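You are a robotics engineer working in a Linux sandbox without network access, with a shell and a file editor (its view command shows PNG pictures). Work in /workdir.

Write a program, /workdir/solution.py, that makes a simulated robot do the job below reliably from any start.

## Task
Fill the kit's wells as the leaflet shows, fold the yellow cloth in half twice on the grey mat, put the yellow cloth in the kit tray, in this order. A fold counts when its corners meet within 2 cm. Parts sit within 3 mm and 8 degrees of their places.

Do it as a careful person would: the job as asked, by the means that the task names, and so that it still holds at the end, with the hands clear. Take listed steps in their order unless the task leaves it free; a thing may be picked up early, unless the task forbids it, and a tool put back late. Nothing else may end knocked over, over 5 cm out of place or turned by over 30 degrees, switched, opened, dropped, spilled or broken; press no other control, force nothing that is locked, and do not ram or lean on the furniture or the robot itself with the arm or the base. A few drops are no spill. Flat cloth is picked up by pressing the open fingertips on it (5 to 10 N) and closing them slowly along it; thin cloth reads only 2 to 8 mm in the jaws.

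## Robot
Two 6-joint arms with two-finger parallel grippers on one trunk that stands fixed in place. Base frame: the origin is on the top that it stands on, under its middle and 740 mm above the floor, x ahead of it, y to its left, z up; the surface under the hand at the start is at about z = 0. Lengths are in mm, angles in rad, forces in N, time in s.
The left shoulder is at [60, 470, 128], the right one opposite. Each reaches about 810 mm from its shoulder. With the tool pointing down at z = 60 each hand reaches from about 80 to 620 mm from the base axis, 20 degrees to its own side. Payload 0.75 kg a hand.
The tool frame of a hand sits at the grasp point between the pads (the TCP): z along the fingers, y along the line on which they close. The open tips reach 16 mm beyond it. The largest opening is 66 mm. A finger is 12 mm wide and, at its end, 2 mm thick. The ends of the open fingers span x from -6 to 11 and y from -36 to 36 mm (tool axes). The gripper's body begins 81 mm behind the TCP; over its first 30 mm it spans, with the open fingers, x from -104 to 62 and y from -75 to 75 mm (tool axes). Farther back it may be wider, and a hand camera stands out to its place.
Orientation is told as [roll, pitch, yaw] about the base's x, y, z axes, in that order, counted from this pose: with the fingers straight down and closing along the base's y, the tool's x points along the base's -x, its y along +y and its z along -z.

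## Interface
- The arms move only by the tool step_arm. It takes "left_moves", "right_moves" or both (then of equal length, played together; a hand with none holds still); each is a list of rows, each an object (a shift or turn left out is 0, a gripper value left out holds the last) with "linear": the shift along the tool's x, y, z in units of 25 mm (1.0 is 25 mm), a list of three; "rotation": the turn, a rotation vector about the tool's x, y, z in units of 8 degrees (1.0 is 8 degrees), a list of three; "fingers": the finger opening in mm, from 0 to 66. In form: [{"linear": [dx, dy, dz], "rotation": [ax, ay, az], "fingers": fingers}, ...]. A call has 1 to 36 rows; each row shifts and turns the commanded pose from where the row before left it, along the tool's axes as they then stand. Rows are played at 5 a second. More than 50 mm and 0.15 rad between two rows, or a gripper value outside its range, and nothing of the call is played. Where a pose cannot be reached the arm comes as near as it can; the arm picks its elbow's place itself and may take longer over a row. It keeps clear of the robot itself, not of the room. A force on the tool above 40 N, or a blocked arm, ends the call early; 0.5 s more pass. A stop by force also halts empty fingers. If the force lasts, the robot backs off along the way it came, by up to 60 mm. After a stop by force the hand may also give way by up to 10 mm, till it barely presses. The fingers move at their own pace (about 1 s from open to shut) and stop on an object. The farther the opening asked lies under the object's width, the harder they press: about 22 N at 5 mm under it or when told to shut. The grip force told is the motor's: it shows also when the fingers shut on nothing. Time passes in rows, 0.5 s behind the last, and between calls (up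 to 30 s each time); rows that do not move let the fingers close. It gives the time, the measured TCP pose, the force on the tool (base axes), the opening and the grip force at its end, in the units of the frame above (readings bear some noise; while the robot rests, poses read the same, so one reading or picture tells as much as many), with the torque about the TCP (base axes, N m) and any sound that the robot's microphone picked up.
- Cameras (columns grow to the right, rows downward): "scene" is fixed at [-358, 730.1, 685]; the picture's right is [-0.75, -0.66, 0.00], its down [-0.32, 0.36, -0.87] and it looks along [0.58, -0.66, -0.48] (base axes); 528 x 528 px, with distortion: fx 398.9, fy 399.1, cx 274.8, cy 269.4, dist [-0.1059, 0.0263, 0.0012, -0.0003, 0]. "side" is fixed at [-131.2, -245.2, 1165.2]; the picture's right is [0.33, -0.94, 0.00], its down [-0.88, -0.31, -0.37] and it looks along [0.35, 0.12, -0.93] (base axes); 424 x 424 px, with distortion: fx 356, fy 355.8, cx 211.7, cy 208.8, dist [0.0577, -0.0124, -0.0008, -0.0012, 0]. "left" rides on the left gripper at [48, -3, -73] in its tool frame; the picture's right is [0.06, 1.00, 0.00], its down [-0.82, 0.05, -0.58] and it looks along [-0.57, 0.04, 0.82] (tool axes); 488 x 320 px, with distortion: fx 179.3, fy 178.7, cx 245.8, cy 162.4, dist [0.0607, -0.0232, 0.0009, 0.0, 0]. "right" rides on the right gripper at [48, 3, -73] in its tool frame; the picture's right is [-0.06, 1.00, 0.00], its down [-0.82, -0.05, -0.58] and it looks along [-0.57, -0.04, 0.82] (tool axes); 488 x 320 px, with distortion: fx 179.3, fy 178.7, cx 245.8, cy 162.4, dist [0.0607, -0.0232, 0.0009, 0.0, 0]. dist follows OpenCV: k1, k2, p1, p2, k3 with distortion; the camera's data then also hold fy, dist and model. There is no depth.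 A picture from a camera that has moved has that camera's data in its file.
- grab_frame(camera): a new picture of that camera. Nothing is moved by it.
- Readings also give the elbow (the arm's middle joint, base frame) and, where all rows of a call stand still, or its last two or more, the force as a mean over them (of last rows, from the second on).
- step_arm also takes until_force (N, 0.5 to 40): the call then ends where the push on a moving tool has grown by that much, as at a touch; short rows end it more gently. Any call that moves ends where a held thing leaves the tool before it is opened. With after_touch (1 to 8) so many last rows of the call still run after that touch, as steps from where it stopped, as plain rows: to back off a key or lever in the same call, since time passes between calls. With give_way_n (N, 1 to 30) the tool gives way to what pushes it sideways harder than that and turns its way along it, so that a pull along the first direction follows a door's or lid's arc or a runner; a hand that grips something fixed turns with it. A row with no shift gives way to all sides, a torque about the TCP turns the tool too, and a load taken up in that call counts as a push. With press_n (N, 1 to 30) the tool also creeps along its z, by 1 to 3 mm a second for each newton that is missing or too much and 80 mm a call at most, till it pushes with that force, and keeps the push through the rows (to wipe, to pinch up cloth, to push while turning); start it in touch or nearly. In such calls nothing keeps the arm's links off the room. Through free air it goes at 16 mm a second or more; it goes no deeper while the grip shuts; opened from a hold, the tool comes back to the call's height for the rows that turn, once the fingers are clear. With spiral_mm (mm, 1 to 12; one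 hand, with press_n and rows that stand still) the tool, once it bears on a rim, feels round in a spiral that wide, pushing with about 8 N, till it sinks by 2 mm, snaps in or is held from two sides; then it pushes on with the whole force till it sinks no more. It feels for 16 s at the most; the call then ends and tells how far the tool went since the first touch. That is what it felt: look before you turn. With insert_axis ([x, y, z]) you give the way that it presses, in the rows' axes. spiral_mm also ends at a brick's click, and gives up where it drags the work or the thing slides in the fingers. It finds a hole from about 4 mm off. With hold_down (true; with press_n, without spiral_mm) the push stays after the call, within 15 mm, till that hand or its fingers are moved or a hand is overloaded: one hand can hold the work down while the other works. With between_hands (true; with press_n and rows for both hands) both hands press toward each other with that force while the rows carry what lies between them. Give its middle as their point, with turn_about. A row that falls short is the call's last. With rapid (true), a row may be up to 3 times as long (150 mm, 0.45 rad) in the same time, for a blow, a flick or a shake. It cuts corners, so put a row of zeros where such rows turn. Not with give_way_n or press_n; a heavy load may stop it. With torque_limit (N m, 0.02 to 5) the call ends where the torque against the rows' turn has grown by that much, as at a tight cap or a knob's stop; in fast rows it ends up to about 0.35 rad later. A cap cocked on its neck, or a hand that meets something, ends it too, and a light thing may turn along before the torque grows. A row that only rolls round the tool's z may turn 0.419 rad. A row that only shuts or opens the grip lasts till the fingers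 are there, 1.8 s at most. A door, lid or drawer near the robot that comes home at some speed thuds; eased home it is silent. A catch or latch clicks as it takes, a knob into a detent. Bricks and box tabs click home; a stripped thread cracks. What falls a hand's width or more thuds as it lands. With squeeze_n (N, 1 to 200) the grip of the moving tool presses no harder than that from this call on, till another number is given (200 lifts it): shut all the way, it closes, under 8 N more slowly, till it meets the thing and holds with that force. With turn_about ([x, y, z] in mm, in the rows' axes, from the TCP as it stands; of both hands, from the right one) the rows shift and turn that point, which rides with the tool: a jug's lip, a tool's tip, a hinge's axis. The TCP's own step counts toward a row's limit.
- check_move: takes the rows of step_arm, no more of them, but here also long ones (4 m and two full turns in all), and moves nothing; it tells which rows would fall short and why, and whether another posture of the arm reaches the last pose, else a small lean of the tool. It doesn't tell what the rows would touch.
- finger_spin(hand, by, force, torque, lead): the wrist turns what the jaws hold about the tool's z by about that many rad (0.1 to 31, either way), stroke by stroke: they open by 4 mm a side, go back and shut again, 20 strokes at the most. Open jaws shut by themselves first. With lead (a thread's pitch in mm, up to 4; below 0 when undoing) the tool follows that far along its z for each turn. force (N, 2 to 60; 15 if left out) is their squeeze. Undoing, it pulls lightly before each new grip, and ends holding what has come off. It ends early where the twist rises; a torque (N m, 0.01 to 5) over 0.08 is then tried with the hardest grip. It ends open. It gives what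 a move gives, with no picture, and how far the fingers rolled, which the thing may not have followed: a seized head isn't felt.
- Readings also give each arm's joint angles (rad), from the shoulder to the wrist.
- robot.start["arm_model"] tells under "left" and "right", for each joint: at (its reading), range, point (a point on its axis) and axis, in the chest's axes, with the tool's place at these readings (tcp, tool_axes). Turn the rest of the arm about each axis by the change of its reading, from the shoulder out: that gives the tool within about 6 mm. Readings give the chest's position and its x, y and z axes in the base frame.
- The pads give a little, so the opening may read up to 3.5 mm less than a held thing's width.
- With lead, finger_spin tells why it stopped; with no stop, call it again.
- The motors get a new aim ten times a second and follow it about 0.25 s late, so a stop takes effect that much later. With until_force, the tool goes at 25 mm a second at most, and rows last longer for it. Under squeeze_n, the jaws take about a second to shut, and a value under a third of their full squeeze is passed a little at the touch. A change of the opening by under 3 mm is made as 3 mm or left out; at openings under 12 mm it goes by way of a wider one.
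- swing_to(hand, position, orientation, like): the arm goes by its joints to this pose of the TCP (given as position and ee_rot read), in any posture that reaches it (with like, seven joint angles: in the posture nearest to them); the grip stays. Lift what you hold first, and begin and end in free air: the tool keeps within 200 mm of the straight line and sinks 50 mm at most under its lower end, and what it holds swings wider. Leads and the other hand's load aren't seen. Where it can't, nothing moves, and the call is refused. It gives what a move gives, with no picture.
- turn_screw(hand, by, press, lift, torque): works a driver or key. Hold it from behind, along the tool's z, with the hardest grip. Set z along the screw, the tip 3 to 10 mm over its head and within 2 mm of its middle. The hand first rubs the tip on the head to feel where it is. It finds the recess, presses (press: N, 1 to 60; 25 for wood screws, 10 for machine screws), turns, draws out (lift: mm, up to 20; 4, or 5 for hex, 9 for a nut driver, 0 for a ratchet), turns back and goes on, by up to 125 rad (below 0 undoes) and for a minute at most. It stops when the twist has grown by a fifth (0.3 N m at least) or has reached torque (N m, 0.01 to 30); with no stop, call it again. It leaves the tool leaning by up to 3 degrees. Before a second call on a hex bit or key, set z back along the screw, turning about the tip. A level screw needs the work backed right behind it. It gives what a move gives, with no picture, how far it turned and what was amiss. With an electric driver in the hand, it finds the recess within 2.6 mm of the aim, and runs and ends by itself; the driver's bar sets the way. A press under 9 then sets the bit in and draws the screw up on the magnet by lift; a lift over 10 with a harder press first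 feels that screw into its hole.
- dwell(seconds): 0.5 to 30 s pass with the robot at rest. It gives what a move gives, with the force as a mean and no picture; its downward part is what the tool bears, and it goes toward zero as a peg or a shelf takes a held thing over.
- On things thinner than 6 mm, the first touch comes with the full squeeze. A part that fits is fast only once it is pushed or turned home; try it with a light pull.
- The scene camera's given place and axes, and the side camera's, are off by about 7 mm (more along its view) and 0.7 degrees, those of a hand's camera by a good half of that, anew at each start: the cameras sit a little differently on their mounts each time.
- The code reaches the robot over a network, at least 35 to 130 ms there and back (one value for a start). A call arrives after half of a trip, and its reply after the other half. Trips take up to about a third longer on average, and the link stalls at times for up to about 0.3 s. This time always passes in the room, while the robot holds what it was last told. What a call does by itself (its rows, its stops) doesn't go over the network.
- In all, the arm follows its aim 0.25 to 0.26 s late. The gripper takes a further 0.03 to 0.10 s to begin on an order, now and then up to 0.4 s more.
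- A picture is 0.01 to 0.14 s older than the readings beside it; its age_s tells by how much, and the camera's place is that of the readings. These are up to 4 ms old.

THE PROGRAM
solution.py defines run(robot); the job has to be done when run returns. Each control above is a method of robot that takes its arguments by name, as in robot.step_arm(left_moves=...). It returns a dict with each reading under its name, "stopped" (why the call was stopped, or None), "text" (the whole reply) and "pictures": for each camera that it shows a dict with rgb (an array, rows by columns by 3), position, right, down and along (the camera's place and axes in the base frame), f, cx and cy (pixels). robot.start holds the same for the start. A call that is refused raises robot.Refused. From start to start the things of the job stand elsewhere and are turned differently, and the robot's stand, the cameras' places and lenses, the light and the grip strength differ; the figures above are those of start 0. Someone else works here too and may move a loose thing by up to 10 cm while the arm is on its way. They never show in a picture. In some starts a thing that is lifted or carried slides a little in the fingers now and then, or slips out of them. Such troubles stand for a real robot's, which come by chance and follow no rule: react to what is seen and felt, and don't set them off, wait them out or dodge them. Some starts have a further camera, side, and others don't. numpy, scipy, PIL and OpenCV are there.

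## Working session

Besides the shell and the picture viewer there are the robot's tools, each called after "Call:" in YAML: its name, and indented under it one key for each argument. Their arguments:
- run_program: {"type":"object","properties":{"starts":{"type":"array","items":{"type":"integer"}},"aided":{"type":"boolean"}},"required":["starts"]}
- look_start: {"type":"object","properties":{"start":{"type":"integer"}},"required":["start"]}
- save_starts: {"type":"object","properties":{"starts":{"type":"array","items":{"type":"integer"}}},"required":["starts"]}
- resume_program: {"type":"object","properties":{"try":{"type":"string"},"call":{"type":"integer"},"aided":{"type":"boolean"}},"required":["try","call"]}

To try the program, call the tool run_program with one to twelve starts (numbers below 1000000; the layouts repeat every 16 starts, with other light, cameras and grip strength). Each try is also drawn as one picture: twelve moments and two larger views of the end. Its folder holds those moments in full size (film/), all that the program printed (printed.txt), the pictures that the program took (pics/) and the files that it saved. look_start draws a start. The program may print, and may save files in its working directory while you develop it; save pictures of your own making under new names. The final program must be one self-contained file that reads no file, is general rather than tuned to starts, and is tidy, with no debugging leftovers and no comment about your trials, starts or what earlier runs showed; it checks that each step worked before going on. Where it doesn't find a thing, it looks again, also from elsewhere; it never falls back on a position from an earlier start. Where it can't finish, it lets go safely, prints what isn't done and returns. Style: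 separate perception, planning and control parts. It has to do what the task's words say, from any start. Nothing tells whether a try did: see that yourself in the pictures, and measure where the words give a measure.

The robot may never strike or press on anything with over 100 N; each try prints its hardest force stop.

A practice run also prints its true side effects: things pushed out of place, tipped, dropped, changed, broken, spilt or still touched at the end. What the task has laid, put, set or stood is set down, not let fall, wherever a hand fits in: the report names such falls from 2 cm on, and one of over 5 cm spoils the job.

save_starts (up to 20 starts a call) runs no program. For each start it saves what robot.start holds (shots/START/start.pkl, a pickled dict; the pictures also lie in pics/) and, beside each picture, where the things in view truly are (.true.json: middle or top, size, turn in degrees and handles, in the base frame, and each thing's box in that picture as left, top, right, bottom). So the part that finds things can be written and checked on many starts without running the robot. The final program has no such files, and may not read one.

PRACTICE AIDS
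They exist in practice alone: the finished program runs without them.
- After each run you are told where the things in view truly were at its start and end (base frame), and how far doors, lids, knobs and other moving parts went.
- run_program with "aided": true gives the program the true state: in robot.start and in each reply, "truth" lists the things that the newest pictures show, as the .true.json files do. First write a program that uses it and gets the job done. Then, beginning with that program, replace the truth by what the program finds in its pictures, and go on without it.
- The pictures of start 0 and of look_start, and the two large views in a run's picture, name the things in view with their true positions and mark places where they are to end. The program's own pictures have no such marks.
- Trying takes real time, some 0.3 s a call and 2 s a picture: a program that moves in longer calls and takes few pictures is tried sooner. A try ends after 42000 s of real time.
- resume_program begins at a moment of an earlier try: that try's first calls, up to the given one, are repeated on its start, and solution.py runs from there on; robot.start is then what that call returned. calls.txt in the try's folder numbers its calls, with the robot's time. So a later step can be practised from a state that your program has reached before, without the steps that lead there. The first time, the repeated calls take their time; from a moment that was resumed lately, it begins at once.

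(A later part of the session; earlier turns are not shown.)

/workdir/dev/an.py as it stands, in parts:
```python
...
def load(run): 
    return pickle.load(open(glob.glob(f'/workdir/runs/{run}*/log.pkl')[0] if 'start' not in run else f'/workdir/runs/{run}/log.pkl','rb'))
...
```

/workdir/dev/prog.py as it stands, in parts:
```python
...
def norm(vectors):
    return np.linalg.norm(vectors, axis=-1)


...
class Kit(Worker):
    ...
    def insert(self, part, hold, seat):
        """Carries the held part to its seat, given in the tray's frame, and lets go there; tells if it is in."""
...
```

View /tmp/s.png

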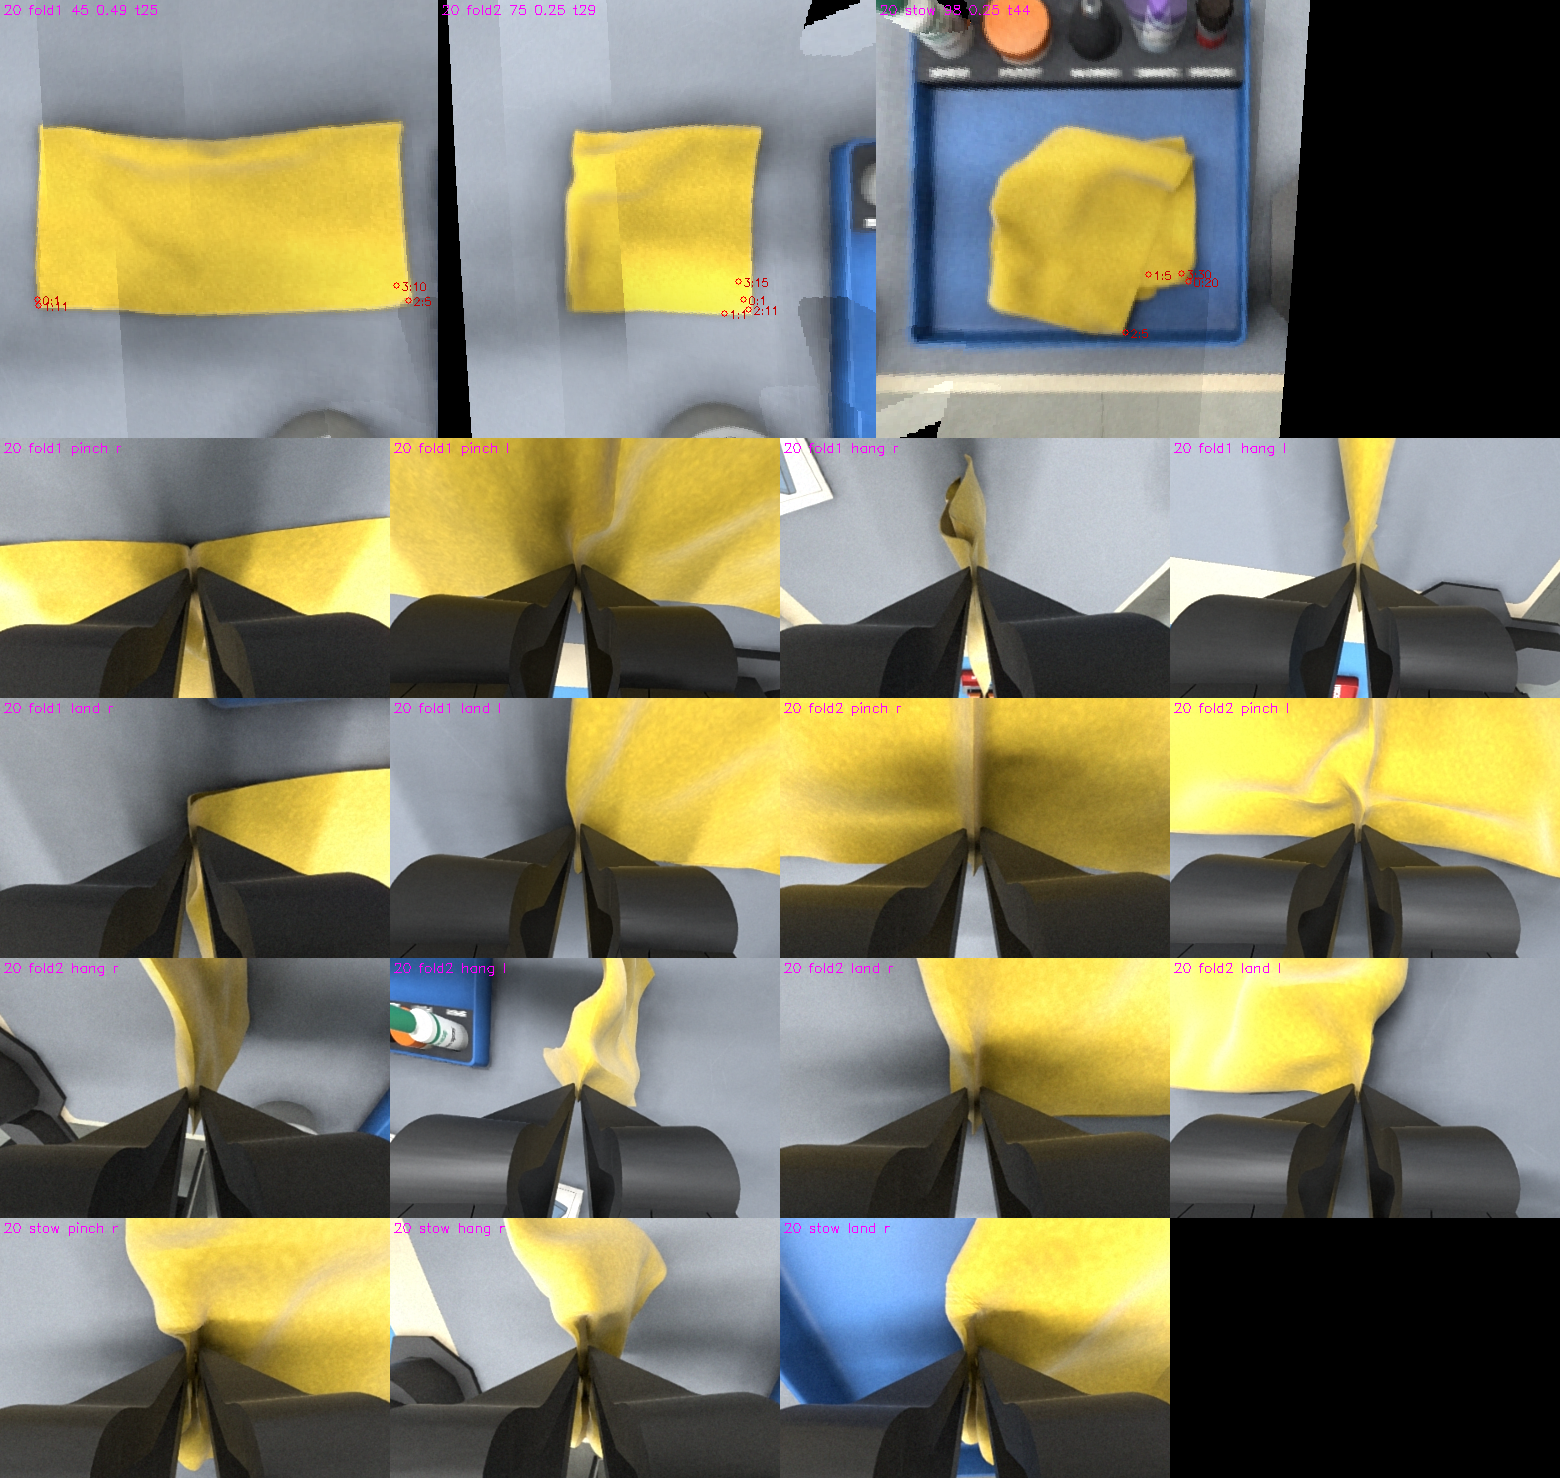

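```bash
cd /workdir && python3 - <<'E'
import sys,glob; sys.path.insert(0,'dev')
import pickle
for f in sorted(glob.glob('runs/01[3-7]_start20/log.pkl')+glob.glob('runs/012_start0/log.pkl')+glob.glob('runs/013_start16/log.pkl')):
    import prog,__main__
    try: L=pickle.load(open(f,'rb'))
    except Exception as e: print(f,e); continue
    two=[c for c in L['calls'] if 'press_n' in c['kw'] and 'left_moves' in c['kw'] and 'right_moves' in c['kw']]
    print(f,len(two),[(c['reply']['left_wrist_force'][2],c['reply']['right_wrist_force'][2],c['reply']['stopped']) for c in two[:3]])
E
sed -n 1,125p src/30_views.py
```

```text
runs/012_start0/log.pkl 0 []
runs/013_start16/log.pkl 0 []
runs/013_start20/log.pkl 0 []
runs/014_start20/log.pkl 0 []
runs/015_start20/log.pkl 0 []
runs/016_start20/log.pkl 0 []
runs/017_start20/log.pkl 0 []


# ======================================================================================
# Perception: pictures
# ======================================================================================

class View:
    """A picture with its lens and the best known pose of its camera."""

    def __init__(self, picture):
        self.rgb = np.asarray(picture["rgb"], np.float32)
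        self.focal = np.array([picture["f"], picture.get("fy", picture["f"])], float)
        self.centre = np.array([picture["cx"], picture["cy"]], float)
        self.distortion = np.array(picture.get("dist", np.zeros(5)), float)
        axes = Rotation.from_matrix(np.array([picture["right"], picture["down"], picture["along"]]).T)
        self.pose = self.read_pose = Pose(picture["position"], axes.as_matrix())
        self.hidden = np.zeros(self.rgb.shape[:2], np.uint8)
        self.hand = self.joints = self.gap = None
        self._colours = {}

    def project(self, points, pose=None):
        """Pixels of points; those behind the camera land far outside the picture."""
        local = (pose or self.pose).inverse()(points)
        depth = np.maximum(local[..., 2], 1e-3)
        x, y = local[..., 0] / depth, local[..., 1] / depth
        k1, k2, p1, p2, k3 = self.distortion
        bx, by = np.clip(x, -2, 2), np.clip(y, -2, 2)
        r2 = np.minimum(x * x + y * y, 3.2)
        gain = 1 + r2 * (k1 + r2 * (k2 + r2 * k3))
        return self.centre + self.focal * np.stack([x * gain + 2 * p1 * bx * by + p2 * (r2 + 2 * bx * bx),
                                                    y * gain + p1 * (r2 + 2 * by * by) + 2 * p2 * bx * by], -1)

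    def rays(self, pixels):
        scaled = (np.asarray(pixels, float).reshape(-1, 1, 2) - self.centre) / self.focal
        flat = cv2.undistortPoints(scaled, np.eye(3), self.distortion)[:, 0]
        return unit(np.c_[flat, np.ones(len(flat))] @ self.pose.R.T)

    def hide(self, points, pose=None, border=3):
        """Marks the outline of a convex thing as hiding what lies behind it."""
        pixels = np.clip(self.project(points, pose), -3000, 3000).astype(np.int32)
        hull = cv2.convexHull(pixels)
        cv2.fillConvexPoly(self.hidden, hull, 1)
        cv2.polylines(self.hidden, [hull], True, 1, 2 * border)

    def hide_small(self, points, radius):
        """Marks balls of this radius round the points as hiding what lies behind them."""
        depths = self.pose.inverse()(points)[:, 2]
        for pixel, depth in zip(self.project(points[depths > 30]), depths[depths > 30]):
            cv2.circle(self.hidden, tuple(np.clip(pixel, -999, 999).astype(int).tolist()), int(self.focal[0] * radius / depth) + 1, 1, -1)

    def hide_fingers(self, mount, border=3, least_x=-np.inf):
        """Starts the hidden area anew with the hand's fingers, as far as they lie beyond least_x."""
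        self.hidden = np.zeros_like(self.hidden)
        for side, piece in itertools.product((1, -1), np.maximum(FINGER_PIECES, [least_x, -np.inf, -np.inf])):
            self.hide((piece + self.gap / 2 * Y) * [1, side, 1], mount, border)

    def lookup(self, image, pixels):
        """The image's values at these pixels, and whether each is in the picture and not hidden."""
        height, width = self.hidden.shape
        u, v = np.rint(np.clip(pixels[..., 0], 0, width - 1)).astype(int), np.rint(np.clip(pixels[..., 1], 0, height - 1)).astype(int)
        seen = (u > 0) & (u < width - 1) & (v > 0) & (v < height - 1) & (self.hidden[v, u] == 0)
        return image[v, u], seen

    @property
    def balanced(self):
        """The picture with its colour cast and brightness taken out, the grey mat being 1."""
        if "balanced" not in self._colours:
            colours, seen = self.lookup(self.rgb, self.project(grid(range(0, 440, 15), range(-500, 380, 15), [0])))
            grey = seen & (np.ptp(colours, axis=1) < 0.25 * colours.max(1)) & (colours.mean(1) > 70)
            mat = np.median(colours[grey], 0) if grey.sum() > 20 else np.array([135, 135, 145])
            self._colours["balanced"] = (self.rgb / mat).astype(np.float32)
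        return self._colours["balanced"]

    @property
    def yellowness(self):
        """About 1 on the cloth and 0 on the mat, and in proportion where the two blend."""
        r, g, b = np.moveaxis(self.balanced, -1, 0)
        light = cv2.GaussianBlur((r + g + b) / 3, (0, 0), 1.5) + 0.1
        return cv2.GaussianBlur((g - b - 2 * np.maximum(r - g - 0.35 * light, 0) - 2 * np.maximum(g - r - 0.1 * light, 0)) / light, (0, 0), 0.5)

    def colour(self, name):
        """A map from -1 to 1 of how much each pixel is of the named colour; "not blue" and such work too."""
        if name.startswith("not "):
            return -self.colour(name[4:])
        if name not in self._colours:
            r, g, b = np.moveaxis(cv2.GaussianBlur(self.balanced, (0, 0), 0.7), -1, 0)
            light = (r + g + b) / 3
            tests = COLOURS[name](r / (light + 0.1), g / (light + 0.1), b / (light + 0.1), light)
            self._colours[name] = np.clip(np.min(tests, 0) / 0.08, -1, 1).astype(np.float32)
        return self._colours[name]


# Each colour is a list of tests that must be positive, on the shares of r, g and b and on the lightness.
COLOURS = {
    "blue": lambda r, g, b, light: [b - r - 0.33, g - r - 0.08, b - g, light - 0.3],
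    "wood": lambda r, g, b, light: [r - b - 0.22, 0.7 - (r - b), light - 0.75],
    "mat": lambda r, g, b, light: [0.16 - abs(r - b), 0.16 - abs(g - b), light - 0.62, 1.28 - light],
    "white": lambda r, g, b, light: [0.3 - abs(r - b), light - 1.28],
    "dark": lambda r, g, b, light: [0.3 - abs(r - b), 0.58 - light],
    "black": lambda r, g, b, light: [0.3 - abs(r - b), 0.3 * (0.45 - light)],
    "yellow": lambda r, g, b, light: [g - b - 0.45, 0.42 - (r - g), r - g + 0.1],
    "orange": lambda r, g, b, light: [r - g - 0.42, g - b - 0.12],
    "red": lambda r, g, b, light: [r - g - 0.35, 0.15 - abs(g - b)],
    "green": lambda r, g, b, light: [g - r - 0.25, g - b - 0.05],
    "purple": lambda r, g, b, light: [b - g - 0.28, r - g - 0.05],
}


def likeness(view, template, place):
    """How well a view agrees with a template, a list of (colour, points), for each of many places.

    place maps the template's points to an array of places by points by 3.
    """
    total = 0
    for colour, points in template:
        values, seen = view.lookup(view.colour(colour), view.project(place(points)))
        total = total + (values * seen).sum(-1)
    return total


def likeness_on_table(views, template, places):
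    """The same summed over views, for places given as rows of x, y and yaw."""
    forward = heading(places[:, 2])[:, None]
    left, origin = np.cross(Z, forward), (places * [1, 1, 0])[:, None]
    spread = {id(p): origin + p[:, :1] * forward + p[:, 1:2] * left + p[:, 2:] * Z for _, p in template}
```

```bash
cd /workdir && mkdir -p old && cp src/55_cloth_plans.py old/55_scoop.py && cp src/84_cloth.py old/84_scoop.py && cp src/45_find_cloth.py old/45_scoop.py && grep -h ' aim ' runs/018_start*/log.txt | awk '{print}' | sed 's/.*aim //' | python3 -c "
import sys,re,numpy as np
R={'left':[],'right':[]}
for l in sys.stdin:
    m=re.match(r'(\w+) \[(.*?)\] ([\d.]+) ([\d.]+)',l)
    if m and float(m[3])>.6 and float(m[4])>.6: R[m[1]].append(np.array(m[2].split(),float)[:2])
for k,v in R.items(): v=np.array(v); print(k,len(v),v.mean(0),v.std(0),np.percentile(np.linalg.norm(v,axis=1),[50,90]))
"; head -30 runs/018_start34/log.txt | cut -c1-200; cat src/40_find_parts.py
```

```text
left 73 [ 0.16164384 -0.2739726 ] [1.54889533 1.71799719] [1.44222051 3.98114111]
right 56 [ 0.14821429 -0.01071429] [1.22138549 1.10932389] [1.35089392 2.48072583]
[0 0s] variant 2
[27 25s] agreeing [363, 2145]
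[48 70s] STOP stopped in row 5 (right hand): the held thing left the tool; the commanded pose is now the measured one
[55 78s] again air blower [ 407.8 -405.     0. ]
[63 89s] again air blower [ 406.3 -405.2    0. ]
[71 99s] again air blower [ 406.3 -405.3    0. ]
[79 109s] again air blower [ 406.1 -405.3    0. ]
[87 119s] again air blower [ 406.2 -405.1    0. ]
[95 129s] again air blower [ 406.3 -405.2    0. ]
[95 129s] PARTS FAILED the air blower is not in its well
[98 133s] square [200. 195.   0.] 0.0
[106 140s] LOOK heap 4 [[144, 136, 5], [209, 82, 1], [188, 30, 9], [274, 186, 1]] [56, 85, 115, 123, 140, 178] 0.26 63.0 | seen 23 [137, 179, 154, 105] 61
[106 140s] options [np.float64(1.85), np.float64(1.38), np.float64(1.01), np.float64(0.83)] 1.85
[106 140s] DRAG left [273.7 183.2   0. ] [373.2 368.2   0. ] c3@3 m0.86
[108 152s] aim left [-0.3  0.6  0. ] 0.86 0.94 [91.1  0.1  0.7]
[112 158s] pinched [268.5 160.2   3.4] [-4.6  6.7  8.9] 8.1
[123 175s] LOOK open 4 [[145, 226, 1], [204, 85, 4], [304, 143, 7], [378, 369, 1]] [116, 153, 179, 238, 274, 334] 0.57 40.0 | seen 55 [295, 118, 202, 276] 25
[123 175s] options [np.float64(2.45), np.float64(2.24), np.float64(1.7), np.float64(1.41)] 2.45
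[123 175s] spread -77 {'right': (array([142.4, 221.3,   0. ]), 'c0@5 m0.57'), 'left': (array([396.8, 372.8,   0. ]), 'c3@19 m0.65')}
[127 190s] aim right [0. 0. 0.] 0.57 0.57 [107.5   0.2   1.1]
[136 203s] LOOK open 4 [[145, 226, 1], [204, 85, 4], [304, 143, 7], [378, 369, 1]] [116, 153, 179, 238, 274, 334] 0.57 40.0 | seen 55 [295, 118, 203, 277] 25
[136 203s] options [np.float64(2.37), np.float64(2.24), np.float64(1.72), np.float64(1.42)] 2.37
[136 203s] spread -78 {'right': (array([142.5, 221.4,   0. ]), 'c0@5 m0.56'), 'left': (array([395.7, 374.7,   0. ]), 'c3@18 m0.60')}
[140 216s] aim right [0. 0. 0.] 0.56 0.56 [107.6   0.2   1.2]
[149 229s] LOOK open 4 [[145, 226, 1], [204, 85, 4], [304, 143, 7], [378, 369, 1]] [116, 153, 179, 238, 274, 334] 0.57 40.0 | seen 55 [295, 119, 202, 274] 23
[149 229s] options [np.float64(2.41), np.float64(2.29), np.float64(1.66), np.float64(1.47)] 2.41
[149 229s] spread -78 {'right': (array([142.4, 221.3,   0. ]), 'c0@5 m0.54'), 'left': (array([398.8, 371.1,   0. ]), 'c3@21 m0.64')}
[153 244s] aim right [0. 0. 0.] 0.54 0.54 [108.3   0.2   1. ]
[162 257s] LOOK open 4 [[145, 226, 1], [204, 85, 4], [304, 143, 7], [378, 369, 1]] [116, 153, 179, 238, 274, 334] 0.57 40.0 | seen 55 [295, 119, 201, 277] 26
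[162 257s] options [np.float64(2.36), np.float64(2.24), np.float64(1.7), np.float64(1.44)] 2.36


# ======================================================================================
# Perception: the kit's parts
# ======================================================================================

def part_edges(part, eye):
    """The outline and the rims of a part that show from a point in its frame."""
    heights, radii = np.r_[0, part.heights, part.height], np.r_[0, part.radii, 0]
    colours = ["foot"] + [ring[2] for ring in part.profile[1:]] + ["top"]
    normals = unit(np.c_[np.diff(heights), -np.diff(radii)])
    facing, distance, edges = bearing(eye), max(norm(eye[:2]), 1e-6), []
    needed = radii[:-1] * normals[:, 0] + (heights[:-1] - eye[2]) * normals[:, 1]
    angles = (np.arange(24) + 0.5) * np.pi / 12
    in_front = distance * normals[:, :1] * np.cos(angles) > needed[:, None]
    for band in range(1, len(normals)):
        z, radius, (out, up) = heights[band], radii[band], normals[band]
        marked = radius > 8 and colours[band - 1] != colours[band]
        ring = Edge.circle(z * Z, radius, facing + angles[(in_front[band - 1] != in_front[band]) | (marked & in_front[band])])
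        middle = normals[band - 1] + normals[band]
        edges.append(Edge(ring.points, ring.along, middle[0] * ring.outward + middle[1] * Z))
        length = heights[band + 1] - z
        if length > 7 and abs(needed[band]) < distance * out:
            for side in heading(facing + np.array([1, -1]) * np.arccos(needed[band] / (distance * out))):
                foot, head = radius * side + z * Z, radii[band + 1] * side + heights[band + 1] * Z
                edges.append(Edge.line(foot + 2 * unit(head - foot), head - 2 * unit(head - foot), out * side + up * Z, int(1 + length / 5)))
    edge = Edge.joined(edges)
    shown = part.is_clear(edge.points, eye, np.arange(1.0, 110, 2), -0.3)
    return Edge(edge.points[shown], edge.along[shown], edge.outward[shown])


def part_sighter(part):
    return lambda view, camera, reach: sight(view, camera, part_edges(part, camera.p), view.rgb, reach, 14)


def part_template(part, eye):
    """The coloured spots of a part that show from a point in its frame, and spots just beside them."""
    heights = np.arange(3, part.height - 2, 4)
    top = np.r_[[part.height * Z], part.rings([part.height], 8, -0.4 * part.radii[-1])]
    template = []
    for colour in sorted({ring[2] for ring in part.profile} & set(COLOURS)):
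        own = [z for z in heights if part.colour_at(z) == colour]
        on = np.r_[part.rings(own), top[:len(top) * (part.colour_at(part.height) == colour)]]
        beside = np.r_[part.rings(own[::2], 16, 4), part.rings([max(own) + 2], 16, 4)]
        template += [(colour, on[part.is_clear(on, eye, np.arange(4.0, 110, 3), 1.2)]),
                     ("not " + colour, beside[part.is_clear(beside, eye, np.arange(-110.0, 110, 3), 2)])]
    return template


def part_likeness(views, part, poses):
    """For each of some poses close together, how well the views agree with it; about 1 for each view that does."""
    origins, turns = np.array([pose.p for pose in poses]), np.array([pose.R.T for pose in poses])
    total = 0
    for view in views:
        template = [entry for entry in part_template(part, poses[len(poses) // 2].inverse()(view.pose.p)) if len(entry[1])]
        for colour, points in template:
            weight = 1 if colour.endswith(part.mark) else 0.3
            total = total + weight * (0.35 if colour.startswith("not") else 0.65) / len(points) * likeness(
                view, [(colour, points)], lambda points: points @ turns + origins[:, None])
    return total


def shows_colours(views, part, pose):
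    """The share of the part's coloured spots in sight that have their colour, and the count of those in sight."""
    agree = []
    for view in views:
        for colour, points in part_template(part, pose.inverse()(view.pose.p))[::2]:
            values, seen = view.lookup(view.colour(colour), view.project(pose(points)))
            agree.extend(values[seen] > 0)
    return np.sum(agree) / max(len(agree), 1), len(agree)


def fit_part(views, part, place, spread, axes):
    """The pose place(x) of a part by its edges, from x = 0 or from where on a grid its colours fit; None if not there."""
    options = grid(*axes)
    scores = part_likeness(views, part, [place(x) for x in options]) - 0.01 * norm(options / spread)
    fits = []
    for start, weight in ((0, 1.15), (options[scores.argmax()], 1)):
        pose, agreeing = track(views, part_sighter(part), lambda x: place(start + x), spread, (5, 3, 2))
        share, count = shows_colours(views, part, pose)
        if agreeing >= 15 and count >= 5 and share > 0.55:
            fits.append((weight * agreeing * share, pose))
    return max(fits, key=lambda fit: fit[0])[1] if fits else None


def fit_resting_part(views, part, pose, reach=12):
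    shifts = np.arange(-reach, reach + 1, 2.0)
    return fit_part(views, part, on_table(pose), [6, 6, 0.01], (shifts, shifts, [0]))


def fit_held_part(view, part, tool, hold):
    """The pose of a part in the tool frame; it may have slid in the fingers or swung about them."""
    def place(x):
        return tool * Pose(PAD).nudged(np.r_[x, 0]) * Pose(-PAD) * hold

    view = copy.copy(view)
    view.hide_fingers(tool.inverse() * view.pose, 2, PAD[0])
    pose = fit_part([view], part, place, [1.5, 1, 2, 0.02, 0.05],
                    (np.arange(-6, 7, 2), [-1.5, 0, 1.5], np.arange(-6, 19, 3), [0], np.arange(-18, 19, 3) * DEG))
    return pose and tool.inverse() * pose


def search_part(views, part, scene):
    """Looks for a standing part all over the table; None if it isn't found."""
    heights = [z for z in np.arange(part.height - 1, 8, -6) if part.colour_at(z) == part.mark][:5]
    template = [(part.mark, np.r_[np.outer(heights, Z), part.rings(heights[:1], 4, -0.5 * part.radius_at(heights[0]))]),
                ("not " + part.mark, part.rings(heights[-1:], 6, 16))]
    places = grid(np.arange(20, 640, 6), np.arange(-620, 400, 6), [0])
    places = places[needed_lift(scene, places[:, None] + 6 * Z, 5, without=PARTS) <= 0]
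    scores = likeness_on_table(views, template, places)
    for _ in range(4):
        best = places[scores.argmax()]
        guess = placed(*best)
        near = sorted((view for view in views if shows_colours([view], part, guess)[1] >= 5), key=lambda view: norm(view.pose.p - guess.p))
        pose = near and fit_resting_part(near[:5], part, guess, reach=8)
        if pose:
            return pose
        scores[norm(places - best) < 30] = -np.inf
    return None
```

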